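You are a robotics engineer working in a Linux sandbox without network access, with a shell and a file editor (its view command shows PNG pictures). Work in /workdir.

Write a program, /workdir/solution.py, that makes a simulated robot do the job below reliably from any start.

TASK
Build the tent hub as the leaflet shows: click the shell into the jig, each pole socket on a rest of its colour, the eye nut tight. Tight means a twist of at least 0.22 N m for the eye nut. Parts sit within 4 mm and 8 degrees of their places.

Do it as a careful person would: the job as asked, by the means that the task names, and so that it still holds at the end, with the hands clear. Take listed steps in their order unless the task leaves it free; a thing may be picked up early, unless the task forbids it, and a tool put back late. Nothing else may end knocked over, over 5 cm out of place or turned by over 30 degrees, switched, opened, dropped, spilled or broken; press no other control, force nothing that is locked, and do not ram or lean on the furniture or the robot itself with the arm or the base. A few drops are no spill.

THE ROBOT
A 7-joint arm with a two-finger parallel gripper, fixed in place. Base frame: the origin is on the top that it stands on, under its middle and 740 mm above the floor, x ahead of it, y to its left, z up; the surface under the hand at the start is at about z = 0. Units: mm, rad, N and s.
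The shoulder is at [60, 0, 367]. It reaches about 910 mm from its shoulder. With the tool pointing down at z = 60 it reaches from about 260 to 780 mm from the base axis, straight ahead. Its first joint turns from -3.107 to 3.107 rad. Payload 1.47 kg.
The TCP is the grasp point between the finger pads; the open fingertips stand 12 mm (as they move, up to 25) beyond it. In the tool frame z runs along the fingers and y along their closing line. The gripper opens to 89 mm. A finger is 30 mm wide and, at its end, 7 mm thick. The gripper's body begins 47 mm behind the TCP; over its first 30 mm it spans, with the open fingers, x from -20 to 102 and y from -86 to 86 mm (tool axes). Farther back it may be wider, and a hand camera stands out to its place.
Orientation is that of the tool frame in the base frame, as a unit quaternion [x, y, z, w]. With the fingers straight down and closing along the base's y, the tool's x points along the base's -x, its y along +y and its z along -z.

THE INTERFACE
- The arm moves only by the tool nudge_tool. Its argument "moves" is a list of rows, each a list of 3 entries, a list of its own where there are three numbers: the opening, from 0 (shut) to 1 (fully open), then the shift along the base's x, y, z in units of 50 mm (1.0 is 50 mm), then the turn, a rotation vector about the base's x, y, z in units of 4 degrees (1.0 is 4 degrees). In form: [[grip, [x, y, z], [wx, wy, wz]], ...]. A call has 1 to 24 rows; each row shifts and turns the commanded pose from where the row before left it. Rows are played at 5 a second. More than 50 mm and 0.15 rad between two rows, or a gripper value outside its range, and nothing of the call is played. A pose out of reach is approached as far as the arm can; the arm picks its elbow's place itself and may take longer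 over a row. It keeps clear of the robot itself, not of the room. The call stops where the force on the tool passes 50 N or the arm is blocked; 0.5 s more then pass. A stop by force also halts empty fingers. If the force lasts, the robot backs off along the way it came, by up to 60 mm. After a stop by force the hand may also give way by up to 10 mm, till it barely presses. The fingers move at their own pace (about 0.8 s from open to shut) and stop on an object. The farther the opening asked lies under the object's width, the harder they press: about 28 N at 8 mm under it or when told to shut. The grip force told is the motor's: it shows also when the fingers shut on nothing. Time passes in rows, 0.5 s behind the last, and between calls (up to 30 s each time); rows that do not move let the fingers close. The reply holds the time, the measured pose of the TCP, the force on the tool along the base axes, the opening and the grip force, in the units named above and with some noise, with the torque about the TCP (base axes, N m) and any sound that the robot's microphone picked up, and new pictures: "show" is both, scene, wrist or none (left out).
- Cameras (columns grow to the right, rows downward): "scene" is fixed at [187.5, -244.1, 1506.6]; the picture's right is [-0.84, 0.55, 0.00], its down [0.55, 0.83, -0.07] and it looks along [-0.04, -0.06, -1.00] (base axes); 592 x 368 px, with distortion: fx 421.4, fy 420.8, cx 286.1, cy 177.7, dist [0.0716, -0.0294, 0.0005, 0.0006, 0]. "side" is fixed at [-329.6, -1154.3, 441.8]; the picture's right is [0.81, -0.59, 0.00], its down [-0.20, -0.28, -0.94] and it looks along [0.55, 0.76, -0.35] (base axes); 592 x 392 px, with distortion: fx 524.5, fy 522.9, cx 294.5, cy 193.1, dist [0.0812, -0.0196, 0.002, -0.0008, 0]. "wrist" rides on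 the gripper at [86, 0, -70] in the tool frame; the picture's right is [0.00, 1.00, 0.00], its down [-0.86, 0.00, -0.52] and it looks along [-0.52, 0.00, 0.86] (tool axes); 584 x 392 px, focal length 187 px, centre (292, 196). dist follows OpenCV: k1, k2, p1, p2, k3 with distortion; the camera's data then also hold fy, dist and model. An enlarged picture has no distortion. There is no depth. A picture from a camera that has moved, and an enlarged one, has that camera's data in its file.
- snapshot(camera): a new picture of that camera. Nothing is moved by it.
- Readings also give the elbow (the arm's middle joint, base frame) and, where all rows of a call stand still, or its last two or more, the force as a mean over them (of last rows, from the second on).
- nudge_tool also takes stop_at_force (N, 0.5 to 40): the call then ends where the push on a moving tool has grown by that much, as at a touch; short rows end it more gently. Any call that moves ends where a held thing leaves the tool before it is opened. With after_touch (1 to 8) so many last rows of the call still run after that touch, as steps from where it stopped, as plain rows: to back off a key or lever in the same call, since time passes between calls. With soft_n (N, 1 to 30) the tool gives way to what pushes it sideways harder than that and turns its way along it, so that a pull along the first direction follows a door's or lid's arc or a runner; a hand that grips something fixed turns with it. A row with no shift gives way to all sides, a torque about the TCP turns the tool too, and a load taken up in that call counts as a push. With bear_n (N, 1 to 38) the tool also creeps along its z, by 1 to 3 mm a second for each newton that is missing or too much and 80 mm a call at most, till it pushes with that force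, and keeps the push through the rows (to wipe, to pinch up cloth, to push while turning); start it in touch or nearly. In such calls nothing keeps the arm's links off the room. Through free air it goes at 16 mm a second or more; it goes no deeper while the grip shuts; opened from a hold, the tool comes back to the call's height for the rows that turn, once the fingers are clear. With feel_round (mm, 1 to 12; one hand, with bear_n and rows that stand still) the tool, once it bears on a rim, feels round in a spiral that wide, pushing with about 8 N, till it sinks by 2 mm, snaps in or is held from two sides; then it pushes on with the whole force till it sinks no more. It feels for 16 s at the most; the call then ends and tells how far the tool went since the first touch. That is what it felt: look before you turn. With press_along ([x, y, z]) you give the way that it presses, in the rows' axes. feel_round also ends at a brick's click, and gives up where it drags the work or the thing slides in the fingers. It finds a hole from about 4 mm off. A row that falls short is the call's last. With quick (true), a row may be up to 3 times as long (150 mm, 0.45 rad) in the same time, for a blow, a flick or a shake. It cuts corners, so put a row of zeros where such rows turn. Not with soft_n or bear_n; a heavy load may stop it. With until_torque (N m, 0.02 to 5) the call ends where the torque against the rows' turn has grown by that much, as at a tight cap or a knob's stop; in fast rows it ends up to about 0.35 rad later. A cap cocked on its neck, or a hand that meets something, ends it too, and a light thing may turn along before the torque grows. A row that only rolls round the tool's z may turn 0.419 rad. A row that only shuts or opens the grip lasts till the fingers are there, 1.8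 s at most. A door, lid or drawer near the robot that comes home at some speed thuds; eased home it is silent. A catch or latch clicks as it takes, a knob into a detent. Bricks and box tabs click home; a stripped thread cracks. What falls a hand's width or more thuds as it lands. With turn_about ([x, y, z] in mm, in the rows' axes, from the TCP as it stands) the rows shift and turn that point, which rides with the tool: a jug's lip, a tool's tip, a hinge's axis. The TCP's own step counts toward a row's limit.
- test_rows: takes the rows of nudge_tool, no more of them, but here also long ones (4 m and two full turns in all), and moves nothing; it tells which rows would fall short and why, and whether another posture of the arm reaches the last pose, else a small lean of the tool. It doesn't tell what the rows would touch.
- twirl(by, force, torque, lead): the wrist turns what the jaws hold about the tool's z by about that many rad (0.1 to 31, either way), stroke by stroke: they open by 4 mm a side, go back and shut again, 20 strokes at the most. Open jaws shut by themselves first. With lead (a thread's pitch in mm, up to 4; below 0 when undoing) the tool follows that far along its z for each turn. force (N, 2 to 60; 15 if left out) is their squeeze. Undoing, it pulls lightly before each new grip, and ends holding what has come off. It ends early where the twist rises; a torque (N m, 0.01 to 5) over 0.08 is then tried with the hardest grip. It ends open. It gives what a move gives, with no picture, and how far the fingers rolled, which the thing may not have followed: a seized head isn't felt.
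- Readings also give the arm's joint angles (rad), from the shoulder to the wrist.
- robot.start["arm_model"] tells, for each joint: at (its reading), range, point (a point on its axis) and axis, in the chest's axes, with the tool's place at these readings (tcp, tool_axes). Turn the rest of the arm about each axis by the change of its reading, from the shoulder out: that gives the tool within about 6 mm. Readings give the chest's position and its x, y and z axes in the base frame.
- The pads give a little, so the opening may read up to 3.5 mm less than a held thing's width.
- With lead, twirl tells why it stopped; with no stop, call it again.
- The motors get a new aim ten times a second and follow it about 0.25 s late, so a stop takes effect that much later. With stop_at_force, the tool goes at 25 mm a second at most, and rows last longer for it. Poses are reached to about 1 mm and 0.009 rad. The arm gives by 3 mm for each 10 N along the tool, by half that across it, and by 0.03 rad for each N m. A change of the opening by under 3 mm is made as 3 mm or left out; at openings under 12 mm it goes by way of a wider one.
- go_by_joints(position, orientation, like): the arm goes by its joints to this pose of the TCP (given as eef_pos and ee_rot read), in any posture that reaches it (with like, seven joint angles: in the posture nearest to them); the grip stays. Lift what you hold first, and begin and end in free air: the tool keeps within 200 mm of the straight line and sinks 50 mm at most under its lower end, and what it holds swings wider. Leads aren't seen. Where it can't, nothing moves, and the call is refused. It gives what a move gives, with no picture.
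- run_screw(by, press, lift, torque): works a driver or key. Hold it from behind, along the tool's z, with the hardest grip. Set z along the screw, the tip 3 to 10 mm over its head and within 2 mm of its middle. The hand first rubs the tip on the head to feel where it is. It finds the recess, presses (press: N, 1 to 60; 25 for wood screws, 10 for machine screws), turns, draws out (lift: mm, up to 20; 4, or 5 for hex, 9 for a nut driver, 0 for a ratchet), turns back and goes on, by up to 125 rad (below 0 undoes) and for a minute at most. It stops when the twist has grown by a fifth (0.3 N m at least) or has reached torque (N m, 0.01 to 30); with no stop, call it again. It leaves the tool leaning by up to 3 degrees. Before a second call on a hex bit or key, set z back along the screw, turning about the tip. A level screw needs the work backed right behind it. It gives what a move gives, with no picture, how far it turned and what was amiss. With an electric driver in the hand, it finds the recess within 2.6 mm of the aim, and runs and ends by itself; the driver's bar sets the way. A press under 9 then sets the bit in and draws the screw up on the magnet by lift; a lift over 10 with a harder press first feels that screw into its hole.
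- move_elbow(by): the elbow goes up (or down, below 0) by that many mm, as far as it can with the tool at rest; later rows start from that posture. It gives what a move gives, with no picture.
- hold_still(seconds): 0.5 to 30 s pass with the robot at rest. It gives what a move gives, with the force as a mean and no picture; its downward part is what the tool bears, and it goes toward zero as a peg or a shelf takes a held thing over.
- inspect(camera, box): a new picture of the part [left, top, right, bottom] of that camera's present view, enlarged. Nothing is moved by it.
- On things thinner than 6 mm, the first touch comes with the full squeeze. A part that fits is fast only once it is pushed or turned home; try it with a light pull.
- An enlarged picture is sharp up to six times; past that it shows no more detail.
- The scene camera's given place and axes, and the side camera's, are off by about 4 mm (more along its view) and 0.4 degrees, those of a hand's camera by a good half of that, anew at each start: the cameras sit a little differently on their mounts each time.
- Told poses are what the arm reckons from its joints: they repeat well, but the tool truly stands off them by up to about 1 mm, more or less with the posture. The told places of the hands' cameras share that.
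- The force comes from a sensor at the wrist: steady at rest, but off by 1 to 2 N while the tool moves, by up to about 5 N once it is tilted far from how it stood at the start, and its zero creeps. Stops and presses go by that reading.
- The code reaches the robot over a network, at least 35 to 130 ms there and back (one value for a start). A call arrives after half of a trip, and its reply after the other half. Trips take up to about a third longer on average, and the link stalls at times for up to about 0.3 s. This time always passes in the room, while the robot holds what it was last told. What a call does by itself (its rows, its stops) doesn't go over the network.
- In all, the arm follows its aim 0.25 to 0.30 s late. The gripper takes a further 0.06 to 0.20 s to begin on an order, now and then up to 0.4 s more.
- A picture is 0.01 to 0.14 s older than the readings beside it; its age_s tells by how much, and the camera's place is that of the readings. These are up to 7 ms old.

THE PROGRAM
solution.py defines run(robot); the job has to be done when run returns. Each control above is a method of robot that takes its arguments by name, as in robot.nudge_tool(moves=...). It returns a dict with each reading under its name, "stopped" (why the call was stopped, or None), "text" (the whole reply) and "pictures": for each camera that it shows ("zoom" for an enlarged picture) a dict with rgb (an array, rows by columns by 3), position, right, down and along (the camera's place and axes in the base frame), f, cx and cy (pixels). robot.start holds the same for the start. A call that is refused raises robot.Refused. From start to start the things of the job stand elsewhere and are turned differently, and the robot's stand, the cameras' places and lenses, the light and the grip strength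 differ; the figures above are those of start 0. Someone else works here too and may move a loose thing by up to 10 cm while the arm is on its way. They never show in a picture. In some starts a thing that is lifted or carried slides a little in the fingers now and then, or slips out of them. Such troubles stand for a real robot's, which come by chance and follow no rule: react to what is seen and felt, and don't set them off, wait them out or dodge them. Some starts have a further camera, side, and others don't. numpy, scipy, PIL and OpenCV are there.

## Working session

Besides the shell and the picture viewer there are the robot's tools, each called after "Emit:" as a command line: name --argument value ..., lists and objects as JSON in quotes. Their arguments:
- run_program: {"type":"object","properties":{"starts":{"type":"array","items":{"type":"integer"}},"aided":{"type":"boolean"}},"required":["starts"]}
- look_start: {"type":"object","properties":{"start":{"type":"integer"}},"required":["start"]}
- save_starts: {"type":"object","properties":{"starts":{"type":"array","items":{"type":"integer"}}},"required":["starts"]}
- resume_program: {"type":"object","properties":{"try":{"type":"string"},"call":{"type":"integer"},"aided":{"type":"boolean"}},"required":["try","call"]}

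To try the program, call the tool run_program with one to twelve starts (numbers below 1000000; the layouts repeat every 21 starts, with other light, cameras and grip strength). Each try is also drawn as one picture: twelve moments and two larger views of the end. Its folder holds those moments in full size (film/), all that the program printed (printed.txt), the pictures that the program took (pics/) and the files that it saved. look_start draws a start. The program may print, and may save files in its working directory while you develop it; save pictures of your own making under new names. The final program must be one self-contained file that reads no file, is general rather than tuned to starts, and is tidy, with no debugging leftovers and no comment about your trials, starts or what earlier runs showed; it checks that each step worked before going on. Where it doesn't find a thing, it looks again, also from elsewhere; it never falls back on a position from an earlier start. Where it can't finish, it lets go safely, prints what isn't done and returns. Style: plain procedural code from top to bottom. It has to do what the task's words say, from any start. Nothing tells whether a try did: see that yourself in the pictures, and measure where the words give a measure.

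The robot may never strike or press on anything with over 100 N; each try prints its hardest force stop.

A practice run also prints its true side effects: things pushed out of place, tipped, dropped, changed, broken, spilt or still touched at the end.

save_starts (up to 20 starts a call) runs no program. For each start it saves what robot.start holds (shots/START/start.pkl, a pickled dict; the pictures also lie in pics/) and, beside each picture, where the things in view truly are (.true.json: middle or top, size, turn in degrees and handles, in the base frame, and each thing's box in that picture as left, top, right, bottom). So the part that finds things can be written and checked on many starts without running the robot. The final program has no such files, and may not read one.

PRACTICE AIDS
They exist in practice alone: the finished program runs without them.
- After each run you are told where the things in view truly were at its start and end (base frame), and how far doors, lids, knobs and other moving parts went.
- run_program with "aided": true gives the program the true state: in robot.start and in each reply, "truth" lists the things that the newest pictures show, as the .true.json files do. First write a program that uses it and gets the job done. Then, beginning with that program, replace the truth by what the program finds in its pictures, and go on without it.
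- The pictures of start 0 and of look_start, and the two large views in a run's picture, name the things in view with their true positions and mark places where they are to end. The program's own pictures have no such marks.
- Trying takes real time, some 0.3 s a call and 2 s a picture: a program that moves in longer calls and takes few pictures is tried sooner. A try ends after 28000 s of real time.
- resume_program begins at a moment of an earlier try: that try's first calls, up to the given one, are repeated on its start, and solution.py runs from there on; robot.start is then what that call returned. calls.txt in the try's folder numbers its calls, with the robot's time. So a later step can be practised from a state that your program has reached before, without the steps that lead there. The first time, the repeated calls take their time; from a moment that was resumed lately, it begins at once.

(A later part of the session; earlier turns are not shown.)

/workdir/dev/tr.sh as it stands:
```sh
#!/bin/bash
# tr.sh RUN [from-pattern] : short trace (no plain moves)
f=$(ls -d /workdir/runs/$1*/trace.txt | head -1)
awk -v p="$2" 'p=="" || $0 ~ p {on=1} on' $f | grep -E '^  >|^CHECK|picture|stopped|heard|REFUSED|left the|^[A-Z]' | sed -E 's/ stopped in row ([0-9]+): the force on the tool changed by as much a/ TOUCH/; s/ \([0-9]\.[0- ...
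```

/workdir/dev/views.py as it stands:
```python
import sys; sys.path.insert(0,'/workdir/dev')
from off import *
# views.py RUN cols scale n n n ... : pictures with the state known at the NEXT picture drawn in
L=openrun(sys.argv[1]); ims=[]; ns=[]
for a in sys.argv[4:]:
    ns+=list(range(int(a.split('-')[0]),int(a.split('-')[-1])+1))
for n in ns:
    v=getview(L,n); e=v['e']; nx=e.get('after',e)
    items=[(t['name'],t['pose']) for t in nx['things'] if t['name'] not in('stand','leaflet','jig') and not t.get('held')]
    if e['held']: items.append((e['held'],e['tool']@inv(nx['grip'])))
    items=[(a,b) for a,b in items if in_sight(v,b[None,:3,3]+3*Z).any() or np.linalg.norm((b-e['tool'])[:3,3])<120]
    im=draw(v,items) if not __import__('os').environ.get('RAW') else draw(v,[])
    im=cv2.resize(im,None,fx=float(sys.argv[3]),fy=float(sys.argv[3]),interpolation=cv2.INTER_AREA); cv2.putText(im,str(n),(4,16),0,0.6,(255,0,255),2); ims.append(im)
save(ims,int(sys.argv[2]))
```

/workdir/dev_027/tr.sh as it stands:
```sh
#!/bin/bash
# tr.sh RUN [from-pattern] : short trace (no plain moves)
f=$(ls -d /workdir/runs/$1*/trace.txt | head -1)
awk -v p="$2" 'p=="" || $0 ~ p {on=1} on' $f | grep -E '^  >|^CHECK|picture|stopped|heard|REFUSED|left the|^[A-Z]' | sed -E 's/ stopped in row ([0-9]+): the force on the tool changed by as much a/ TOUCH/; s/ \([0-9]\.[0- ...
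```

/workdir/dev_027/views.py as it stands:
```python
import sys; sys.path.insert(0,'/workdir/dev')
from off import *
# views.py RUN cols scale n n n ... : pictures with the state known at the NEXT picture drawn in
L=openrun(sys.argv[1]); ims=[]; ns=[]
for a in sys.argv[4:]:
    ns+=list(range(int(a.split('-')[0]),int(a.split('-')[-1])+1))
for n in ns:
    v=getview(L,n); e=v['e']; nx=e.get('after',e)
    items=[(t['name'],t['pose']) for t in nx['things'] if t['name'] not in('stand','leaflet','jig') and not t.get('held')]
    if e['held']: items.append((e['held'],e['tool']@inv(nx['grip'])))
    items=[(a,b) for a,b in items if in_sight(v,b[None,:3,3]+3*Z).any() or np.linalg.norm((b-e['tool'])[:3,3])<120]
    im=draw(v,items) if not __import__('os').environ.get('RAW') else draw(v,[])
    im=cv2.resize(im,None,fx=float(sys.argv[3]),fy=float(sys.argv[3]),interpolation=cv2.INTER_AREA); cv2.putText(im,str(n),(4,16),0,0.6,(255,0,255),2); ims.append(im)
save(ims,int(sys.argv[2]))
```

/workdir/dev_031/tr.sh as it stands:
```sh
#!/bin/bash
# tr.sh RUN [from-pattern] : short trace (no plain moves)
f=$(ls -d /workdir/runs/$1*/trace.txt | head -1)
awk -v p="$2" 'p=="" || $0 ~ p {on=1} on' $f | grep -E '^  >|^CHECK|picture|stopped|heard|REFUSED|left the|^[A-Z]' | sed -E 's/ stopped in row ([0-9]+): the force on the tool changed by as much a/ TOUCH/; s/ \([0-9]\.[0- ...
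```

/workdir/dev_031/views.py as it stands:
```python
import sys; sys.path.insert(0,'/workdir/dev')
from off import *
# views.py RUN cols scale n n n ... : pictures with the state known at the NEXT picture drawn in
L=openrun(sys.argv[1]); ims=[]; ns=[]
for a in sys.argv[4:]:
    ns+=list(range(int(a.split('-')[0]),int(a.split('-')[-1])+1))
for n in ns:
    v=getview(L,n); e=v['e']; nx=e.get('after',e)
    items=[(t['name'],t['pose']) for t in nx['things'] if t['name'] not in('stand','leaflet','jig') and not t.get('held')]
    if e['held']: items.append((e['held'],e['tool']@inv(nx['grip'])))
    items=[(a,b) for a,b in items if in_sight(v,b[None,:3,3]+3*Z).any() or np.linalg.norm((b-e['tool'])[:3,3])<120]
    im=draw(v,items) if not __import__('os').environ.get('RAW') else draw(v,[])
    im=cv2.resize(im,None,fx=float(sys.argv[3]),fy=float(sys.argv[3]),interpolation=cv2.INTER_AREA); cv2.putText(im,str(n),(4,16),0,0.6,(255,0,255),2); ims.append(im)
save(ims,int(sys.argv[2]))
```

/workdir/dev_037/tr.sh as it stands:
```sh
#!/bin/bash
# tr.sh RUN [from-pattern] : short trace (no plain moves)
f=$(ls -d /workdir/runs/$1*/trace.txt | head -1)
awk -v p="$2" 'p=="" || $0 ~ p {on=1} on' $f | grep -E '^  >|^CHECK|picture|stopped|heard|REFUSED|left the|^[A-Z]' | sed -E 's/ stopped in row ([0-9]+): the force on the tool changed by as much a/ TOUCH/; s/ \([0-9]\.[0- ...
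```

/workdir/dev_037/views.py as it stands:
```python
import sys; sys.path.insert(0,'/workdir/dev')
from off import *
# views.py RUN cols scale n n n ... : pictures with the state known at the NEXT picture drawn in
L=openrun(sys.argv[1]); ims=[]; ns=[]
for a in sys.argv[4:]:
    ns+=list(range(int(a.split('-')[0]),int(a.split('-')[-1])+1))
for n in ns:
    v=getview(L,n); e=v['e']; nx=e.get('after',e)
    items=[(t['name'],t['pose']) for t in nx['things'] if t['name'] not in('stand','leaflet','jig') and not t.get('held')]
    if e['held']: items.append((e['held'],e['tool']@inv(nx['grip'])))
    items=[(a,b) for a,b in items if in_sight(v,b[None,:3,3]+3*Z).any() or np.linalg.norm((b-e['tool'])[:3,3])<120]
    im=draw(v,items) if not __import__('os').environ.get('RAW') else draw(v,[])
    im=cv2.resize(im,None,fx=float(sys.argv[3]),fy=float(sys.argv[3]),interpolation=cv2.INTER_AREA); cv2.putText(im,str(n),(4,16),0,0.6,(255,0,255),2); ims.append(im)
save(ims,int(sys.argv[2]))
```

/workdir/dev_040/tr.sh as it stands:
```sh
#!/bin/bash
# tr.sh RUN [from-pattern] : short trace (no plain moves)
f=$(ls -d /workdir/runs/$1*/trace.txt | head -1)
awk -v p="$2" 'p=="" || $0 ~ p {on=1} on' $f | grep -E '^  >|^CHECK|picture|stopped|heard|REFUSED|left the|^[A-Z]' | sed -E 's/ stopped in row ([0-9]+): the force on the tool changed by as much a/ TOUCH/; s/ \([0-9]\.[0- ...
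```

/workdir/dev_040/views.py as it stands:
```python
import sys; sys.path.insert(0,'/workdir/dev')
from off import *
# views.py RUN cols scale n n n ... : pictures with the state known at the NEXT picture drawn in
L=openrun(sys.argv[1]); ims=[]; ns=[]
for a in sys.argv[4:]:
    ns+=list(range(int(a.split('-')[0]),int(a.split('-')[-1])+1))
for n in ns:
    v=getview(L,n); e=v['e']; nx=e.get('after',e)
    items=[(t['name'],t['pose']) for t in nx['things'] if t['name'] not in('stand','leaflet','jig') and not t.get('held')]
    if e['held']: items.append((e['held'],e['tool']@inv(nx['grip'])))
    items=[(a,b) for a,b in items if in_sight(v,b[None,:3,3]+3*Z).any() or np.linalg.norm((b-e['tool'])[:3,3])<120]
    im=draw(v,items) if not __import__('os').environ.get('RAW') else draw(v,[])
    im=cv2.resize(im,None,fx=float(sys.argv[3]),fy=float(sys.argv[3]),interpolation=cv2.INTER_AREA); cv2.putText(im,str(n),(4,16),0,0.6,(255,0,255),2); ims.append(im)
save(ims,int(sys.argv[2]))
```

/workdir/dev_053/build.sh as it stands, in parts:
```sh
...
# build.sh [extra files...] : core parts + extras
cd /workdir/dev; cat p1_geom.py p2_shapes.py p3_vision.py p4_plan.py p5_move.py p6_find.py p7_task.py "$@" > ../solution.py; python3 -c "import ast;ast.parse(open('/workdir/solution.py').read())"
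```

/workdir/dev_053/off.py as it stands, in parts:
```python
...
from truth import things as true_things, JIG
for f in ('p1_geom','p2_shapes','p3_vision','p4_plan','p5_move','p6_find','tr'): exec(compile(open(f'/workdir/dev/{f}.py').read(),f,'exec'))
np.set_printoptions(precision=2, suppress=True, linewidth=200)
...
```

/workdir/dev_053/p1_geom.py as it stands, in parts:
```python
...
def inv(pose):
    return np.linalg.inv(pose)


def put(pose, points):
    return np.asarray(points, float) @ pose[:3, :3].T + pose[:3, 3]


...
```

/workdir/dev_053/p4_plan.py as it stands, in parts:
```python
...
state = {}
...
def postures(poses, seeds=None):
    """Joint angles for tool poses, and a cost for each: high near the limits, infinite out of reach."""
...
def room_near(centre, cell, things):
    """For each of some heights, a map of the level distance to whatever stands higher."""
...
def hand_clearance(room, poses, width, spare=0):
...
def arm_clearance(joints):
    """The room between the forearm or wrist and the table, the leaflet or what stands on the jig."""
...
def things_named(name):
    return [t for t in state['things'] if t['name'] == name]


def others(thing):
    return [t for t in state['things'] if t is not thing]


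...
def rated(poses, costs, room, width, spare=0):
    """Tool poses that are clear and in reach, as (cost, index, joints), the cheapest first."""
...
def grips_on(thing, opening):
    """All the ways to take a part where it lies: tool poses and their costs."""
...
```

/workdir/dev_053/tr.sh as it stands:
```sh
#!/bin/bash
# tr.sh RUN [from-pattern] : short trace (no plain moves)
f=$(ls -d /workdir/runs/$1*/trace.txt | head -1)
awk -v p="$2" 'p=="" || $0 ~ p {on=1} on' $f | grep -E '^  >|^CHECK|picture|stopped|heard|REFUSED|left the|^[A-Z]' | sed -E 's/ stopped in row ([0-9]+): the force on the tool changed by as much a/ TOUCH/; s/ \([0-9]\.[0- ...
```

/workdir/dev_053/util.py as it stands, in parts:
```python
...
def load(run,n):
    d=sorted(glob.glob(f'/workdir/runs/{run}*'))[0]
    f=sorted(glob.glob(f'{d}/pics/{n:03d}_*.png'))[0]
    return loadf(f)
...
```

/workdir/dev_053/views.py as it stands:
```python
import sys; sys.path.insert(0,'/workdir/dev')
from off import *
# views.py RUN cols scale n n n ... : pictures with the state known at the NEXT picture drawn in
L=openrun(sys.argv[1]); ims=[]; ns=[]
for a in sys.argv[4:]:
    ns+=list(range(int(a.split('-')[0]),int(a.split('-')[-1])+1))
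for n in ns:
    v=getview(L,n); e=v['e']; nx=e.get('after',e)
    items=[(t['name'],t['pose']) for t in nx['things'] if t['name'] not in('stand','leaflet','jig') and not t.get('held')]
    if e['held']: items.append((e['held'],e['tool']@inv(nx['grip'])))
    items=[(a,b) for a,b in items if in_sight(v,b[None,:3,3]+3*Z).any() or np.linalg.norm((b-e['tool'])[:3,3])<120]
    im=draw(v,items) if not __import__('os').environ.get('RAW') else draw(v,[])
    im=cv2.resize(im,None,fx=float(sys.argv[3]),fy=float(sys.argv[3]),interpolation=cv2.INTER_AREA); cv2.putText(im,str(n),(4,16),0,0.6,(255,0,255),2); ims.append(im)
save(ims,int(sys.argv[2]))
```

Emit:
run_program --starts '[96,97,98,99,100,101,102,103,104,105,106,107]'

```text
start 96: the program ran to its end; ended at 826 s after 424 calls; force stops 0; side effects: none; picture: runs/053_start96/film.png
truly, at the start (base frame, mm): buffer ring middle [806.0, -368.0, 9.0], turned 27.0 degrees; blue pole socket middle [209.0, 321.0, 9.0], turned -127.0 degrees; blue pole socket middle [289.0, -258.0, 9.0], turned -5.0 degrees; blue pole socket middle [237.0, -15.0, 17.0], turned -81.0 degrees; blue pole socket middle [303.0, -110.0, 9.0], turned 92.0 degrees; red pole socket middle [413.0, 122.0, 9.0], turned 150.0 degrees; red pole socket middle [301.0, 224.0, 9.0], turned 152.0 degrees; hub cover middle [462.0, -339.0, 9.0], turned 98.0 degrees; thick washer middle [724.0, -310.0, 4.0], turned 60.0 degrees; hub shell middle [640.0, -267.0, 33.0], turned 43.0 degrees; eye nut middle [510.0, -449.0, 9.0], turned -143.0 degrees; leaflet middle [702.0, 67.0, 133.0], turned -38.0 degrees; socket rest middle [225.0, 79.0, 9.0], turned -53.0 degrees
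truly, at the end (base frame, mm): buffer ring middle [453.0, -114.0, 26.0], turned 42.0 degrees; blue pole socket middle [405.0, -66.0, 26.0], turned 135.0 degrees; blue pole socket middle [520.0, -96.0, 26.0], turned 15.0 degrees; blue pole socket middle [500.0, -162.0, 26.0], turned -45.0 degrees; blue pole socket middle [471.0, -46.0, 26.0], turned 75.0 degrees; red pole socket middle [435.0, -181.0, 26.0], turned -105.0 degrees; red pole socket middle [386.0, -131.0, 26.0], turned -165.0 degrees; hub cover middle [453.0, -113.0, 45.0], turned 127.0 degrees; thick washer middle [453.0, -114.0, 58.0], turned 74.0 degrees; hub shell middle [453.0, -113.0, 38.0], turned 75.0 degrees; eye nut middle [453.0, -113.0, 88.0], turned -60.0 degrees; leaflet middle [702.0, 67.0, 133.0], turned -38.0 degrees; socket rest middle [225.0, 79.0, 9.0], turned -53.0 degrees
The tent hub is built and the eye nut is tight.

start 97: the program ran to its end; ended at 658 s after 368 calls; force stops 0; side effects: none; picture: runs/053_start97/film.png
truly, at the start (base frame, mm): buffer ring middle [780.0, 203.0, 9.0], turned 167.0 degrees; blue pole socket middle [-21.0, 344.0, 9.0], turned 34.0 degrees; blue pole socket middle [108.0, 421.0, 9.0], turned -10.0 degrees; blue pole socket middle [403.0, 92.0, 9.0], turned 139.0 degrees; blue pole socket middle [220.0, 250.0, 17.0], turned -174.0 degrees; red pole socket middle [258.0, 305.0, 17.0], turned 7.0 degrees; red pole socket middle [429.0, 127.0, 9.0], turned -3.0 degrees; hub cover middle [741.0, 311.0, 9.0], turned -46.0 degrees; thick washer middle [603.0, 395.0, 4.0], turned 39.0 degrees; hub shell middle [662.0, 148.0, 33.0], turned 60.0 degrees; eye nut middle [578.0, 375.0, 10.0], turned -149.0 degrees
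truly, at the end (base frame, mm): buffer ring middle [450.0, 290.0, 26.0], turned -165.0 degrees; blue pole socket middle [519.0, 290.0, 26.0], turned 0.0 degrees; blue pole socket middle [313.0, 428.0, 9.0], turned -177.0 degrees; blue pole socket middle [382.0, 289.0, 26.0], turned 180.0 degrees; blue pole socket middle [416.0, 350.0, 26.0], turned 120.0 degrees; red pole socket middle [415.0, 230.0, 26.0], turned -120.0 degrees; red pole socket middle [484.0, 230.0, 26.0], turned -60.0 degrees; hub cover middle [741.0, 311.0, 9.0], turned -46.0 degrees; thick washer middle [603.0, 395.0, 4.0], turned 39.0 degrees; hub shell middle [450.0, 290.0, 38.0], turned 60.0 degrees; eye nut middle [578.0, 375.0, 10.0], turned -149.0 degrees; leaflet middle [487.0, 567.0, 133.0], turned 10.0 degrees; socket rest middle [172.0, 294.0, 9.0], turned -4.0 degrees
Stopped: the blue socket could not be fitted. Not done: red socket, blue socket, cover, washer, eye nut.

start 98: the program ran to its end; ended at 1145 s after 559 calls; force stops 0; side effects: none; picture: runs/053_start98/film.png
truly, at the start (base frame, mm): buffer ring middle [724.0, -282.0, 9.0], turned -167.0 degrees; blue pole socket middle [103.0, 261.0, 13.0], turned -56.0 degrees; blue pole socket middle [367.0, 130.0, 9.0], turned 60.0 degrees; blue pole socket middle [325.0, 231.0, 9.0], turned 106.0 degrees; blue pole socket middle [289.0, 357.0, 9.0], turned 118.0 degrees; red pole socket middle [246.0, -51.0, 9.0], turned 55.0 degrees; red pole socket middle [213.0, 72.0, 17.0], turned 40.0 degrees; hub cover middle [565.0, -374.0, 9.0], turned -142.0 degrees; thick washer middle [630.0, -234.0, 4.0], turned -97.0 degrees; hub shell middle [366.0, -267.0, 33.0], turned -106.0 degrees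; eye nut middle [853.0, -186.0, 9.0], turned -155.0 degrees; leaflet middle [681.0, 60.0, 133.0], turned -38.0 degrees
truly, at the end (base frame, mm): buffer ring middle [452.0, -42.0, 26.0], turned -152.0 degrees; blue pole socket middle [470.0, 26.0, 26.0], turned 75.0 degrees; blue pole socket middle [501.0, -92.0, 26.0], turned -45.0 degrees; blue pole socket middle [519.0, -24.0, 26.0], turned 15.0 degrees; blue pole socket middle [405.0, 6.0, 26.0], turned 135.0 degrees; red pole socket middle [435.0, -109.0, 26.0], turned -105.0 degrees; red pole socket middle [387.0, -60.0, 26.0], turned -166.0 degrees; hub cover middle [453.0, -43.0, 45.0], turned -111.0 degrees; thick washer middle [453.0, -42.0, 58.0], turned -82.0 degrees; hub shell middle [453.0, -42.0, 38.0], turned -44.0 degrees; eye nut middle [453.0, -42.0, 88.0], turned 119.0 degrees; leaflet middle [681.0, 60.0, 133.0], turned -38.0 degrees; socket rest middle [178.0, 121.0, 9.0], turned -50.0 degrees
The tent hub is built and the eye nut is tight.

start 99: the program ran to its end; ended at 1037 s after 530 calls; force stops 0; side effects: none; picture: runs/053_start99/film.png
truly, at the start (base frame, mm): buffer ring middle [465.0, -538.0, 9.0], turned 19.0 degrees; blue pole socket middle [440.0, -47.0, 9.0], turned 58.0 degrees; blue pole socket middle [385.0, -143.0, 9.0], turned -25.0 degrees; blue pole socket middle [467.0, 93.0, 9.0], turned 102.0 degrees; blue pole socket middle [252.0, 25.0, 17.0], turned 26.0 degrees; red pole socket middle [422.0, 233.0, 9.0], turned 12.0 degrees; red pole socket middle [81.0, -222.0, 9.0], turned -78.0 degrees; hub cover middle [99.0, -630.0, 9.0], turned -147.0 degrees; thick washer middle [396.0, -499.0, 4.0], turned 134.0 degrees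; hub shell middle [393.0, -405.0, 33.0], turned -94.0 degrees; eye nut middle [413.0, -702.0, 9.0], turned -103.0 degrees; leaflet middle [609.0, -177.0, 133.0], turned -91.0 degrees; socket rest middle [247.0, 45.0, 9.0], turned -64.0 degrees
truly, at the end (base frame, mm): buffer ring middle [290.0, -250.0, 26.0], turned 21.0 degrees; blue pole socket middle [348.0, -215.0, 26.0], turned 29.0 degrees; blue pole socket middle [291.0, -319.0, 26.0], turned -90.0 degrees; blue pole socket middle [289.0, -182.0, 26.0], turned 90.0 degrees; blue pole socket middle [349.0, -284.0, 26.0], turned -31.0 degrees; red pole socket middle [230.0, -285.0, 26.0], turned -150.0 degrees; red pole socket middle [231.0, -216.0, 26.0], turned 150.0 degrees; hub cover middle [290.0, -251.0, 45.0], turned -120.0 degrees; thick washer middle [290.0, -251.0, 58.0], turned 147.0 degrees; hub shell middle [290.0, -250.0, 38.0], turned -89.0 degrees; eye nut middle [290.0, -250.0, 88.0], turned -19.0 degrees; leaflet middle [609.0, -177.0, 133.0], turned -91.0 degrees; socket rest middle [247.0, 45.0, 9.0], turned -64.0 degrees
The tent hub is built and the eye nut is tight.

start 100: the program ran to its end; ended at 842 s after 439 calls; force stops 0; side effects: none; picture: runs/053_start100/film.png
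truly, at the start (base frame, mm): buffer ring middle [626.0, -297.0, 9.0], turned -95.0 degrees; blue pole socket middle [261.0, -71.0, 9.0], turned 115.0 degrees; blue pole socket middle [386.0, 11.0, 17.0], turned 45.0 degrees; blue pole socket middle [482.0, 90.0, 9.0], turned -117.0 degrees; blue pole socket middle [330.0, 68.0, 17.0], turned 45.0 degrees; red pole socket middle [336.0, -226.0, 9.0], turned -107.0 degrees; red pole socket middle [409.0, 170.0, 9.0], turned -126.0 degrees; hub cover middle [798.0, -217.0, 9.0], turned 37.0 degrees; thick washer middle [754.0, -413.0, 4.0], turned 44.0 degrees; hub shell middle [433.0, -321.0, 33.0], turned -69.0 degrees; eye nut middle [657.0, -367.0, 9.0], turned 146.0 degrees; socket rest middle [318.0, 85.0, 9.0], turned -45.0 degrees; leaflet middle [710.0, 123.0, 133.0], turned -50.0 degrees
truly, at the end (base frame, mm): buffer ring middle [523.0, -113.0, 26.0], turned -79.0 degrees; blue pole socket middle [542.0, -45.0, 26.0], turned 75.0 degrees; blue pole socket middle [573.0, -161.0, 26.0], turned -45.0 degrees; blue pole socket middle [475.0, -64.0, 26.0], turned 135.0 degrees; blue pole socket middle [590.0, -94.0, 26.0], turned 15.0 degrees; red pole socket middle [506.0, -179.0, 26.0], turned -105.0 degrees; red pole socket middle [456.0, -131.0, 26.0], turned -165.0 degrees; hub cover middle [524.0, -113.0, 45.0], turned 36.0 degrees; thick washer middle [523.0, -114.0, 58.0], turned 59.0 degrees; hub shell middle [523.0, -113.0, 38.0], turned -45.0 degrees; eye nut middle [523.0, -113.0, 88.0], turned -62.0 degrees; leaflet middle [710.0, 123.0, 133.0], turned -50.0 degrees; socket rest middle [318.0, 85.0, 9.0], turned -45.0 degrees
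The tent hub is built and the eye nut is tight.

start 101: the program ran to its end; ended at 1016 s after 532 calls; force stops 0; side effects: none; picture: runs/053_start101/film.png
truly, at the start (base frame, mm): buffer ring middle [773.0, -347.0, 9.0], turned -124.0 degrees; blue pole socket middle [185.0, 254.0, 9.0], turned 75.0 degrees; blue pole socket middle [380.0, 17.0, 17.0], turned 64.0 degrees; blue pole socket middle [482.0, 95.0, 9.0], turned 10.0 degrees; blue pole socket middle [379.0, -89.0, 9.0], turned 59.0 degrees; red pole socket middle [236.0, 87.0, 17.0], turned 64.0 degrees; red pole socket middle [303.0, 17.0, 17.0], turned -89.0 degrees; hub cover middle [824.0, -237.0, 9.0], turned 19.0 degrees; thick washer middle [389.0, -333.0, 4.0], turned 31.0 degrees; hub shell middle [678.0, -284.0, 33.0], turned 46.0 degrees; eye nut middle [387.0, -234.0, 9.0], turned 153.0 degrees; leaflet middle [705.0, 124.0, 133.0], turned -43.0 degrees; socket rest middle [292.0, 64.0, 9.0], turned -26.0 degrees
truly, at the end (base frame, mm): buffer ring middle [523.0, -113.0, 26.0], turned -108.0 degrees; blue pole socket middle [591.0, -95.0, 26.0], turned 15.0 degrees; blue pole socket middle [541.0, -47.0, 26.0], turned 75.0 degrees; blue pole socket middle [572.0, -162.0, 26.0], turned -45.0 degrees; blue pole socket middle [476.0, -64.0, 26.0], turned 135.0 degrees; red pole socket middle [459.0, -131.0, 26.0], turned -165.0 degrees; red pole socket middle [506.0, -181.0, 26.0], turned -104.0 degrees; hub cover middle [524.0, -113.0, 45.0], turned 15.0 degrees; thick washer middle [523.0, -114.0, 58.0], turned 61.0 degrees; hub shell middle [523.0, -113.0, 38.0], turned 75.0 degrees; eye nut middle [523.0, -113.0, 88.0], turned 119.0 degrees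; leaflet middle [705.0, 124.0, 133.0], turned -43.0 degrees; socket rest middle [292.0, 64.0, 9.0], turned -26.0 degrees
The tent hub is built and the eye nut is tight.

start 102: the program ran to its end; ended at 886 s after 480 calls; force stops 0; side effects: none; picture: runs/053_start102/film.png
truly, at the start (base frame, mm): buffer ring middle [381.0, 453.0, 9.0], turned -174.0 degrees; blue pole socket middle [167.0, 244.0, 9.0], turned -74.0 degrees; blue pole socket middle [207.0, 56.0, 9.0], turned -25.0 degrees; blue pole socket middle [160.0, 402.0, 9.0], turned -127.0 degrees; blue pole socket middle [41.0, 427.0, 9.0], turned 143.0 degrees; red pole socket middle [-46.0, 278.0, 17.0], turned 88.0 degrees; red pole socket middle [74.0, 275.0, 17.0], turned 88.0 degrees; hub cover middle [715.0, 363.0, 9.0], turned 84.0 degrees; thick washer middle [553.0, 245.0, 4.0], turned -54.0 degrees; hub shell middle [518.0, 402.0, 33.0], turned -130.0 degrees; eye nut middle [680.0, 222.0, 9.0], turned -83.0 degrees; leaflet middle [289.0, 595.0, 133.0], turned 1.0 degrees; socket rest middle [14.0, 281.0, 9.0], turned -2.0 degrees
truly, at the end (base frame, mm): buffer ring middle [299.0, 290.0, 26.0], turned 170.0 degrees; blue pole socket middle [369.0, 290.0, 26.0], turned 0.0 degrees; blue pole socket middle [335.0, 349.0, 26.0], turned 60.0 degrees; blue pole socket middle [230.0, 290.0, 26.0], turned -179.0 degrees; blue pole socket middle [266.0, 350.0, 26.0], turned 120.0 degrees; red pole socket middle [265.0, 231.0, 26.0], turned -120.0 degrees; red pole socket middle [334.0, 231.0, 26.0], turned -60.0 degrees; hub cover middle [300.0, 290.0, 45.0], turned 114.0 degrees; thick washer middle [300.0, 290.0, 58.0], turned -39.0 degrees; hub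 shell middle [300.0, 290.0, 38.0], turned -120.0 degrees; eye nut middle [300.0, 290.0, 88.0], turned -4.0 degrees; leaflet middle [289.0, 595.0, 133.0], turned 1.0 degrees; socket rest middle [13.0, 281.0, 9.0], turned -2.0 degrees
The tent hub is built and the eye nut is tight.

start 103: the program ran to its end; ended at 872 s after 471 calls; force stops 0; side effects: none; picture: runs/053_start103/film.png
truly, at the start (base frame, mm): buffer ring middle [279.0, -208.0, 9.0], turned -148.0 degrees; blue pole socket middle [181.0, -7.0, 9.0], turned 132.0 degrees; blue pole socket middle [373.0, 137.0, 9.0], turned -37.0 degrees; blue pole socket middle [302.0, 318.0, 9.0], turned -3.0 degrees; blue pole socket middle [261.0, 235.0, 9.0], turned 114.0 degrees; red pole socket middle [186.0, -71.0, 9.0], turned -80.0 degrees; red pole socket middle [524.0, 20.0, 9.0], turned 100.0 degrees; hub cover middle [632.0, -341.0, 9.0], turned 179.0 degrees; thick washer middle [369.0, -253.0, 4.0], turned -2.0 degrees; hub shell middle [525.0, -197.0, 33.0], turned 105.0 degrees; eye nut middle [384.0, -351.0, 9.0], turned -9.0 degrees; leaflet middle [636.0, 124.0, 133.0], turned -46.0 degrees
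truly, at the end (base frame, mm): buffer ring middle [382.0, -42.0, 26.0], turned -102.0 degrees; blue pole socket middle [333.0, 7.0, 26.0], turned 135.0 degrees; blue pole socket middle [448.0, -24.0, 26.0], turned 15.0 degrees; blue pole socket middle [430.0, -91.0, 26.0], turned -45.0 degrees; blue pole socket middle [400.0, 25.0, 26.0], turned 75.0 degrees; red pole socket middle [315.0, -60.0, 26.0], turned -165.0 degrees; red pole socket middle [363.0, -110.0, 26.0], turned -105.0 degrees; hub cover middle [382.0, -42.0, 45.0], turned -151.0 degrees; thick washer middle [382.0, -42.0, 58.0], turned 28.0 degrees; hub shell middle [382.0, -42.0, 38.0], turned 135.0 degrees; eye nut middle [382.0, -42.0, 88.0], turned 120.0 degrees; leaflet middle [636.0, 124.0, 133.0], turned -46.0 degrees; socket rest middle [177.0, 156.0, 9.0], turned -45.0 degrees
The tent hub is built and the eye nut is tight.

start 104: the program ran to its end; ended at 755 s after 407 calls; force stops 0; side effects: none; picture: runs/053_start104/film.png
truly, at the start (base frame, mm): buffer ring middle [561.0, 79.0, 9.0], turned -100.0 degrees; blue pole socket middle [100.0, 381.0, 9.0], turned -155.0 degrees; blue pole socket middle [238.0, 415.0, 9.0], turned -21.0 degrees; blue pole socket middle [399.0, 111.0, 9.0], turned -27.0 degrees; blue pole socket middle [155.0, 245.0, 17.0], turned 88.0 degrees; red pole socket middle [75.0, 249.0, 17.0], turned 88.0 degrees; red pole socket middle [250.0, 252.0, 17.0], turned 159.0 degrees; hub cover middle [784.0, 366.0, 9.0], turned -68.0 degrees; thick washer middle [509.0, 450.0, 4.0], turned -68.0 degrees; hub shell middle [629.0, 302.0, 33.0], turned 16.0 degrees; eye nut middle [692.0, 76.0, 9.0], turned -76.0 degrees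; socket rest middle [135.0, 250.0, 9.0], turned -2.0 degrees
truly, at the end (base frame, mm): buffer ring middle [450.0, 290.0, 26.0], turned -54.0 degrees; blue pole socket middle [381.0, 290.0, 26.0], turned 180.0 degrees; blue pole socket middle [519.0, 290.0, 26.0], turned -1.0 degrees; blue pole socket middle [485.0, 349.0, 26.0], turned 60.0 degrees; blue pole socket middle [416.0, 350.0, 26.0], turned 120.0 degrees; red pole socket middle [484.0, 230.0, 26.0], turned -60.0 degrees; red pole socket middle [415.0, 229.0, 26.0], turned -120.0 degrees; hub cover middle [451.0, 290.0, 45.0], turned -70.0 degrees; thick washer middle [451.0, 290.0, 58.0], turned -83.0 degrees; hub shell middle [450.0, 290.0, 38.0], turned 0.0 degrees; eye nut middle [450.0, 290.0, 88.0], turned 162.0 degrees; leaflet middle [538.0, 605.0, 133.0], turned -3.0 degrees; socket rest middle [135.0, 250.0, 9.0], turned -2.0 degrees
The tent hub is built and the eye nut is tight.

start 105: the program ran to its end; ended at 855 s after 461 calls; force stops 0; side effects: none; picture: runs/053_start105/film.png
truly, at the start (base frame, mm): buffer ring middle [105.0, -546.0, 9.0], turned 166.0 degrees; blue pole socket middle [350.0, -100.0, 9.0], turned -135.0 degrees; blue pole socket middle [231.0, -165.0, 17.0], turned 0.0 degrees; blue pole socket middle [386.0, 33.0, 9.0], turned -139.0 degrees; blue pole socket middle [259.0, 32.0, 17.0], turned 87.0 degrees; red pole socket middle [28.0, -227.0, 9.0], turned -94.0 degrees; red pole socket middle [221.0, -213.0, 9.0], turned -176.0 degrees; hub cover middle [-9.0, -582.0, 9.0], turned 92.0 degrees; thick washer middle [221.0, -549.0, 4.0], turned 94.0 degrees; hub shell middle [342.0, -694.0, 33.0], turned 28.0 degrees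; eye nut middle [375.0, -520.0, 9.0], turned 168.0 degrees; leaflet middle [522.0, -396.0, 133.0], turned -90.0 degrees
truly, at the end (base frame, mm): buffer ring middle [240.0, -350.0, 26.0], turned -165.0 degrees; blue pole socket middle [300.0, -316.0, 26.0], turned 30.0 degrees; blue pole socket middle [300.0, -384.0, 26.0], turned -30.0 degrees; blue pole socket middle [240.0, -281.0, 26.0], turned 90.0 degrees; blue pole socket middle [241.0, -419.0, 26.0], turned -90.0 degrees; red pole socket middle [180.0, -385.0, 26.0], turned -150.0 degrees; red pole socket middle [180.0, -316.0, 26.0], turned 150.0 degrees; hub cover middle [240.0, -350.0, 45.0], turned 122.0 degrees; thick washer middle [240.0, -351.0, 58.0], turned 109.0 degrees; hub shell middle [240.0, -350.0, 38.0], turned 30.0 degrees; eye nut middle [240.0, -350.0, 88.0], turned 73.0 degrees; leaflet middle [522.0, -396.0, 133.0], turned -90.0 degrees; socket rest middle [235.0, -65.0, 9.0], turned -90.0 degrees
The tent hub is built and the eye nut is tight.

start 106: the program ran to its end; ended at 824 s after 432 calls; force stops 0; side effects: none; picture: runs/053_start106/film.png
truly, at the start (base frame, mm): buffer ring middle [621.0, -496.0, 9.0], turned -28.0 degrees; blue pole socket middle [130.0, 288.0, 9.0], turned 5.0 degrees; blue pole socket middle [316.0, -130.0, 9.0], turned 90.0 degrees; blue pole socket middle [288.0, 155.0, 17.0], turned -135.0 degrees; blue pole socket middle [267.0, -65.0, 9.0], turned 170.0 degrees; red pole socket middle [238.0, 160.0, 17.0], turned 45.0 degrees; red pole socket middle [468.0, 85.0, 9.0], turned 23.0 degrees; hub cover middle [697.0, -178.0, 9.0], turned -77.0 degrees; thick washer middle [836.0, -228.0, 4.0], turned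 -169.0 degrees; hub shell middle [376.0, -263.0, 33.0], turned -16.0 degrees; eye nut middle [673.0, -342.0, 9.0], turned -102.0 degrees; leaflet middle [699.0, 105.0, 133.0], turned -44.0 degrees
truly, at the end (base frame, mm): buffer ring middle [488.0, -78.0, 26.0], turned -2.0 degrees; blue pole socket middle [537.0, -127.0, 26.0], turned -45.0 degrees; blue pole socket middle [439.0, -28.0, 26.0], turned 135.0 degrees; blue pole socket middle [555.0, -60.0, 26.0], turned 15.0 degrees; blue pole socket middle [506.0, -11.0, 26.0], turned 75.0 degrees; red pole socket middle [421.0, -96.0, 26.0], turned -165.0 degrees; red pole socket middle [470.0, -146.0, 26.0], turned -105.0 degrees; hub cover middle [489.0, -78.0, 45.0], turned -77.0 degrees; thick washer middle [488.0, -78.0, 58.0], turned -170.0 degrees; hub shell middle [488.0, -78.0, 38.0], turned 15.0 degrees; eye nut middle [488.0, -78.0, 88.0], turned 118.0 degrees; leaflet middle [699.0, 105.0, 133.0], turned -44.0 degrees; socket rest middle [283.0, 120.0, 9.0], turned -45.0 degrees
The tent hub is built and the eye nut is tight.

start 107: the program ran to its end; ended at 828 s after 439 calls; force stops 0; side effects: none; picture: runs/053_start107/film.png
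truly, at the start (base frame, mm): buffer ring middle [603.0, -438.0, 9.0], turned 49.0 degrees; blue pole socket middle [302.0, 289.0, 9.0], turned -5.0 degrees; blue pole socket middle [410.0, 120.0, 9.0], turned -23.0 degrees; blue pole socket middle [198.0, -21.0, 9.0], turned -20.0 degrees; blue pole socket middle [363.0, 212.0, 9.0], turned -109.0 degrees; red pole socket middle [294.0, -196.0, 9.0], turned -57.0 degrees; red pole socket middle [64.0, 253.0, 9.0], turned -108.0 degrees; hub cover middle [798.0, -301.0, 9.0], turned 48.0 degrees; thick washer middle [449.0, -253.0, 4.0], turned -180.0 degrees; hub shell middle [638.0, -182.0, 33.0], turned -37.0 degrees; eye nut middle [544.0, -310.0, 9.0], turned -150.0 degrees
truly, at the end (base frame, mm): buffer ring middle [452.0, -43.0, 26.0], turned 77.0 degrees; blue pole socket middle [500.0, -92.0, 26.0], turned -43.0 degrees; blue pole socket middle [471.0, 23.0, 26.0], turned 77.0 degrees; blue pole socket middle [520.0, -25.0, 26.0], turned 16.0 degrees; blue pole socket middle [404.0, 8.0, 26.0], turned 137.0 degrees; red pole socket middle [434.0, -108.0, 26.0], turned -103.0 degrees; red pole socket middle [385.0, -60.0, 26.0], turned -163.0 degrees; hub cover middle [453.0, -42.0, 45.0], turned 59.0 degrees; thick washer middle [453.0, -42.0, 58.0], turned -157.0 degrees; hub shell middle [453.0, -42.0, 38.0], turned -48.0 degrees; eye nut middle [453.0, -42.0, 88.0], turned -66.0 degrees; leaflet middle [680.0, 135.0, 133.0], turned -53.0 degrees; socket rest middle [247.0, 156.0, 9.0], turned -45.0 degrees
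The tent hub is built and the eye nut is tight.
```

```bash
cd /workdir; for d in runs/053*; do echo $d $(grep -oE "heard: [a-z ,]+" $d/trace.txt | cut -c8- | tr '\n' '|'); done; W=150 dev/tr.sh 053_start97 | awk '/handle blue/ {n++} n>=3' | cut -c1-150 | head -120
```

```text
runs/053_start100 snap|
runs/053_start101 snap|
runs/053_start102 snap|
runs/053_start103 snap|
runs/053_start104 snap|
runs/053_start105 snap|
runs/053_start106 snap|
runs/053_start107 snap|pop|snap|
runs/053_start96 snap|
runs/053_start97 snap|
runs/053_start98 snap|
runs/053_start99 snap|
CHECKPOINT handle blue socket call 151
  > plan_pick blue socket seat cost 2.7 [114.3 419.9  27.3] tilt 0.0 yaw 170.2 op 29.8
[p34]   > refit blue socket q 0.62 [107.3 421.8   8.9] tilt 89.7 yaw -9.7 moved [-2.1  1.   0. ]
  > plan_pick blue socket seat cost 1.1 [112.3 421.   27.3] tilt 0.0 yaw 170.3 op 29.8
  > pick blue socket seat True
167 go_by   t304 [336.  349.7  94.3] F [1.5, -0.7, 0.5] T 0.02 w 13.6 0.1 [ 0.94  0.38 -0.03  2.33 -0.04  0.44  1.24] the held thing left the tool; th
[p35] [p36] [p37]   > refit blue socket q 0.44 [220.6 249.7  17. ] tilt 89.8 yaw -174.5 moved [ 1.8 -1.1  0. ]
  > refit blue socket q 0.47 [220.6 249.4  17. ] tilt 89.8 yaw -175.1 moved [ 1.8 -1.5  0. ]
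  > refit blue socket q 0.52 [221.  249.7  17. ] tilt 89.8 yaw -174.7 moved [ 2.2 -1.2  0. ]
  > locate blue socket mark 0.08 [312.7 427.6   9.1] tilt 89.5 yaw -176.7
  > plan_pick blue socket seat cost 6.1 [216.  249.2  35.3] tilt 0.0 yaw 5.3 op 24.3
  > plan_pick blue socket seat cost inf False op None
CHECKPOINT handle blue socket call 177
  > plan_pick blue socket seat cost 6.1 [216.  249.2  35.3] tilt 0.0 yaw 5.3 op 24.3
[p38]   > refit blue socket q 0.45 [220.7 250.8  17. ] tilt 89.8 yaw -174.5 moved [-0.3  1.1  0. ]
  > refit socket rest q 0.39 [171.4 294.8   0. ] tilt 0.1 yaw -4.5 moved [ 1.3 -0.  -0. ]
  > plan_pick blue socket seat cost 6.6 [210.4 253.6  38.3] tilt 10.0 yaw 5.5 op 24.3
  > pick blue socket seat True
[p39]   > examine_held blue socket True [10.4 -0.  21.6] change [-0.  -0.  -0.1] turn [ 0.  -0.1 -0.1] q [0.37 0.6  0.52 0.47]
192 nudge 13 {'stop_at_force': 4} t352 [411.2 358.4  48.7] F [-0.5, -0.4, 0.8] T -0.02 w 18.0 18.1  stopped in row 13: the force on the tool changed b
  > set_down left 1.4 part [415.6 349.8  27.4] tilt 88.8 yaw 120.3 target [415.4 349.4  26. ] tilt 88.5 yaw 120.0
[p40]   > in_place blue socket True q 0.50 off [0.1 0.6 0. ] turn [0.4 0.2 0.1]
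  > plan_pick blue socket seat cost inf False op None
  > plan_pick blue socket shift cost inf False op None
CHECKPOINT handle blue socket call 195
[p41]   > refit blue socket q 0.52 [313.5 427.5   9.1] tilt 89.5 yaw -177.0 moved [ 0.8 -0.1  0. ]
  > plan_pick blue socket shift cost inf False op None
  > plan_push blue socket None
[p42] [p43] [p44]   > locate blue socket mark 0.03 [313.2 427.   10.1] tilt 88.1 yaw -177.1
  > plan_pick blue socket seat cost inf False op None
  > plan_pick blue socket shift cost inf False op None
CHECKPOINT handle blue socket call 211
[p45]   > refit blue socket q 0.51 [313.7 428.2  10.1] tilt 88.1 yaw -177.5 moved [ 0.5  1.2 -0. ]
  > plan_pick blue socket shift cost inf False op None
  > plan_push blue socket None
[p46] [p47] [p48]   > locate blue socket mark 0.04 [313.3 427.1  10. ] tilt 88.3 yaw -177.1
  > plan_pick blue socket seat cost inf False op None
  > plan_pick blue socket shift cost inf False op None
CHECKPOINT handle blue socket call 226
[p49]   > refit blue socket q 0.51 [313.6 428.2  10. ] tilt 88.3 yaw -177.4 moved [ 0.3  1.1 -0. ]
  > plan_pick blue socket shift cost inf False op None
  > plan_push blue socket None
[p50] [p51] [p52]   > locate blue socket mark 0.05 [313.3 427.2  10. ] tilt 88.3 yaw -176.9
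  > plan_pick blue socket seat cost inf False op None
  > plan_pick blue socket shift cost inf False op None
CHECKPOINT handle blue socket call 241
[p53]   > refit blue socket q 0.51 [313.8 428.3   9.9] tilt 88.3 yaw -177.4 moved [ 0.5  1.  -0. ]
  > plan_pick blue socket shift cost inf False op None
  > plan_push blue socket None
[p54] [p55] [p56]   > locate blue socket mark 0.07 [313.4 427.3   9.4] tilt 89.0 yaw -176.8
  > plan_pick blue socket seat cost inf False op None
  > plan_pick blue socket shift cost inf False op None
CHECKPOINT handle blue socket call 256
[p57]   > refit blue socket q 0.53 [313.5 427.9   9.4] tilt 89.0 yaw -177.1 moved [0.1 0.6 0. ]
  > plan_pick blue socket shift cost inf False op None
  > plan_push blue socket None
[p58] [p59] [p60]   > locate blue socket mark 0.05 [313.5 427.3  10. ] tilt 88.2 yaw -177.1
  > plan_pick blue socket seat cost inf False op None
  > plan_pick blue socket shift cost inf False op None
CHECKPOINT handle blue socket call 271
[p61]   > refit blue socket q 0.52 [313.8 428.5  10. ] tilt 88.2 yaw -177.5 moved [ 0.3  1.3 -0. ]
  > plan_pick blue socket shift cost inf False op None
  > plan_push blue socket None
[p62] [p63] [p64]   > locate blue socket mark 0.06 [313.2 427.    9.4] tilt 89.0 yaw -176.9
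  > plan_pick blue socket seat cost inf False op None
  > plan_pick blue socket shift cost inf False op None
CHECKPOINT handle blue socket call 286
[p65]   > refit blue socket q 0.53 [313.3 427.9   9.4] tilt 89.0 yaw -177.2 moved [0.1 0.9 0. ]
  > plan_pick blue socket shift cost inf False op None
  > plan_push blue socket None
[p66] [p67] [p68]   > locate blue socket mark 0.05 [313.2 427.   10. ] tilt 88.2 yaw -177.1
  > plan_pick blue socket seat cost inf False op None
  > plan_pick blue socket shift cost inf False op None
CHECKPOINT handle blue socket call 301
[p69]   > refit blue socket q 0.52 [313.7 428.1  10. ] tilt 88.2 yaw -177.4 moved [ 0.5  1.  -0. ]
  > plan_pick blue socket shift cost inf False op None
  > plan_push blue socket None
[p70] [p71] [p72]   > locate blue socket mark 0.07 [313.3 427.4   9.4] tilt 89.1 yaw -176.9
  > plan_pick blue socket seat cost inf False op None
  > plan_pick blue socket shift cost inf False op None
CHECKPOINT handle blue socket call 316
[p73]   > refit blue socket q 0.54 [313.3 427.8   9.4] tilt 89.1 yaw -177.1 moved [-0.   0.4  0. ]
  > plan_pick blue socket shift cost inf False op None
  > plan_push blue socket None
[p74] [p75] [p76]   > locate blue socket mark 0.06 [313.2 427.2  10.1] tilt 88.1 yaw -177.0
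  > plan_pick blue socket seat cost inf False op None
  > plan_pick blue socket shift cost inf False op None
CHECKPOINT handle blue socket call 331
[p77]   > refit blue socket q 0.52 [313.6 428.1  10.1] tilt 88.1 yaw -177.4 moved [ 0.3  0.9 -0. ]
  > plan_pick blue socket shift cost inf False op None
  > plan_push blue socket None
[p78] [p79] [p80]   > locate blue socket mark 0.07 [313.3 427.3   9.4] tilt 89.0 yaw -176.8
  > plan_pick blue socket seat cost inf False op None
  > plan_pick blue socket shift cost inf False op None
CHECKPOINT handle blue socket call 346
[p81]   > refit blue socket q 0.53 [313.4 428.    9.4] tilt 89.0 yaw -177.2 moved [0.2 0.7 0. ]
  > plan_pick blue socket shift cost inf False op None
  > plan_push blue socket None
[p82] [p83] [p84]   > locate blue socket mark 0.05 [313.3 427.1   9.7] tilt 88.6 yaw -177.0
  > plan_pick blue socket seat cost inf False op None
  > plan_pick blue socket shift cost inf False op None
CHECKPOINT handle blue socket call 361
[p85]   > refit blue socket q 0.53 [313.6 428.    9.7] tilt 88.6 yaw -177.3 moved [ 0.4  0.9 -0. ]
  > plan_pick blue socket shift cost inf False op None
  > plan_push blue socket None
```

```bash
cd /workdir; python3 dev/views.py 053_start97 2 1.2 35-38; ls runs/053_start97/film
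```

```text
00_0s.png
01_37s.png
02_74s.png
03_100s.png
04_127s.png
05_167s.png
06_224s.png
07_277s.png
08_347s.png
09_438s.png
10_546s.png
11_658s.png
```

View /workdir/pics/a.png

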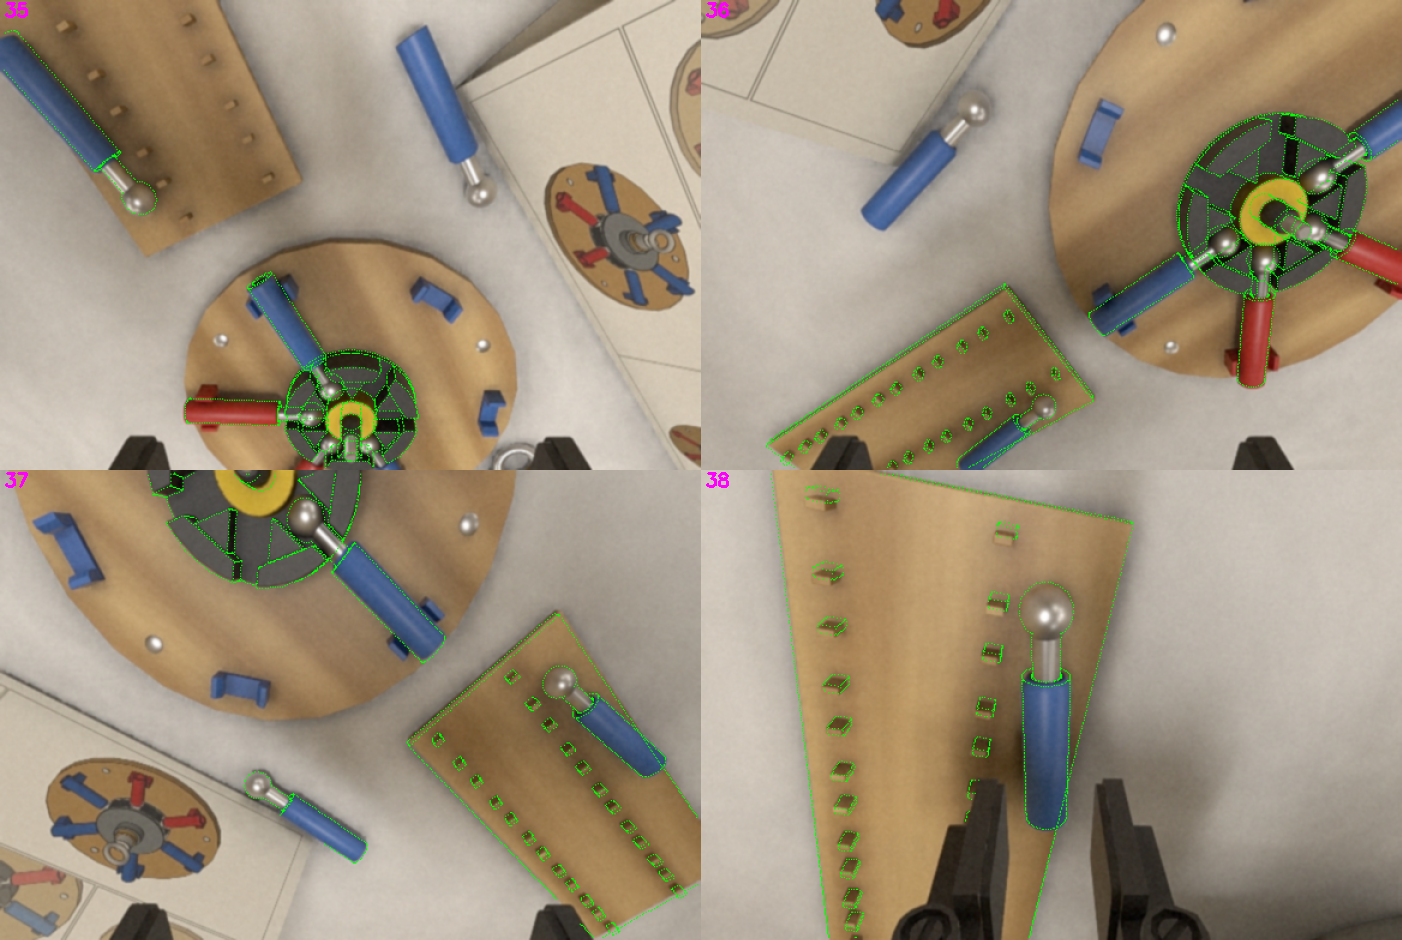

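```bash
cd /workdir/dev; cat off.py | head -50; cat > t_97.py <<'E'
import pickle
exec(''.join(open('/workdir/dev/'+f).read() for f in 'p1_geom.py p2_shapes.py p3_vision.py p4_plan.py p5_move.py p6_find.py p7_task.py'.split()))
np.set_printoptions(precision=2, suppress=True, linewidth=200)
state.update(pickle.load(open('/workdir/runs/053_start97/cp211.pkl','rb')))
thing=[t for t in things_named('blue socket') if 'seated' not in t][0]
L=things_named('leaflet')[0]['pose']
print(L, put(inv(L), put(thing['pose'], np.outer([-40,0,49],Z))))
room=room_near(thing['pose'][:3,3],1,others(thing))
for opening in (29.8,24.3):
    poses,costs=grips_on(thing,opening)
    free=hand_clearance(room,poses,opening)
    ok=np.isfinite(costs)
    i=np.argsort(-np.where(ok,free,-99))[:5]
    print(opening,free[i],costs[i], put(inv(thing['pose']),poses[i,:3,3]))
    r=rated(poses,costs,room,opening); print(len(r))
    j,c=postures(poses[i]); print(j,c,arm_clearance(j))
print(len(state['refused']))
E
python3 t_97.py
```

```text
import sys,time,pickle,json,glob; sys.path.insert(0,'/workdir/dev')
from util import load,loadf,save
from truth import things as true_things, JIG
for f in ('p1_geom','p2_shapes','p3_vision','p4_plan','p5_move','p6_find','tr'): exec(compile(open(f'/workdir/dev/{f}.py').read(),f,'exec'))
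np.set_printoptions(precision=2, suppress=True, linewidth=200)
def draw(v,items,gamma=0.8,im=None):
    im=(255*(v['rgb']/255.)**gamma).astype(np.uint8) if im is None else im
    for name,pose in items:
        P,uv,_=edges_of(v,name,pose,2*pixel_size(v,middle_of(name,pose))); uv=uv[in_sight(v,P)].round().astype(int)
        im[uv[:,1],uv[:,0]]=(0,255,0)
    return im
def openrun(run):
    d=sorted(glob.glob(f'/workdir/runs/{run}*'))[0]
    L=pickle.load(open(glob.glob(d+'/**/log.pkl',recursive=True)[0],'rb'))
    L['files']=sorted(glob.glob(d+'/pics/*zoom*.png'))[-len(L['log']):]; L['start']=int(d.split('start')[-1].split('_')[0]); return L
def getview(L,n,final=True):
    e=L['log'][n]; p=loadf(L['files'][n]); fix=L['state']['fix'][e['camera']] if final else e['fix']
    v=view_of(p,axes_of(p)@fix,[(MODELS[t['name']]['shape'],t['pose']) for t in e['things'] if t['name'] in('stand','leaflet')]+[(hand_shape(e['width'])[1:],e['tool'])])
    v['e']=e; return v
[[  0.98  -0.18  -0.   501.43]
 [  0.18   0.98   0.   461.33]
 [  0.    -0.     1.     0.02]
 [  0.     0.     0.     1.  ]] [[-151.69   -5.1     8.81]
 [-191.32    0.12   10.13]
 [-239.88    6.52   11.76]]
29.8 [-1. -1. -1. -1. -1.] [12.37  9.55  8.23  8.23 12.37] [[-25.42  -4.06  50.97]
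 [-23.83  -1.7   50.72]
 [-22.     0.35  50.48]
 [-22.     0.35  50.48]
 [-25.27   4.88  50.97]]
0
[[ 2.18  0.94 -0.79  2.2  -0.39  0.35 -1.28]
 [ 2.25  0.99 -0.84  2.26 -0.27  0.21 -1.3 ]
 [ 2.3   1.03 -0.87  2.32 -0.15  0.09 -1.31]
 [ 2.3   1.03 -0.87  2.32 -0.15  0.09  1.83]
 [ 2.36  1.08 -0.88  2.43  0.03 -0.14 -1.31]] [2.11 2.7  3.   3.05 3.08] [51.68 51.39 50.02 50.08 51.7 ]
24.3 [-1. -1. -1. -1. -1.] [11.37  8.23  8.    9.1   9.33] [[-24.94  -3.99  50.91]
 [-22.     0.35  50.48]
 [-22.52   0.36  48.19]
 [-24.11  -1.72  48.1 ]
 [-23.59  -1.68  50.69]]
0
[[ 2.18  0.94 -0.79  2.2  -0.39  0.34 -1.29]
 [ 2.3   1.03 -0.87  2.32 -0.15  0.09 -1.31]
 [ 2.16  0.91 -0.8   2.33 -0.13  0.07 -1.46]
 [ 2.11  0.88 -0.77  2.26 -0.25  0.21 -1.42]
 [ 2.25  0.99 -0.84  2.26 -0.27  0.21 -1.3 ]] [2.11 3.   2.23 1.94 2.69] [51.2  50.02 43.01 41.25 51.15]
0
```

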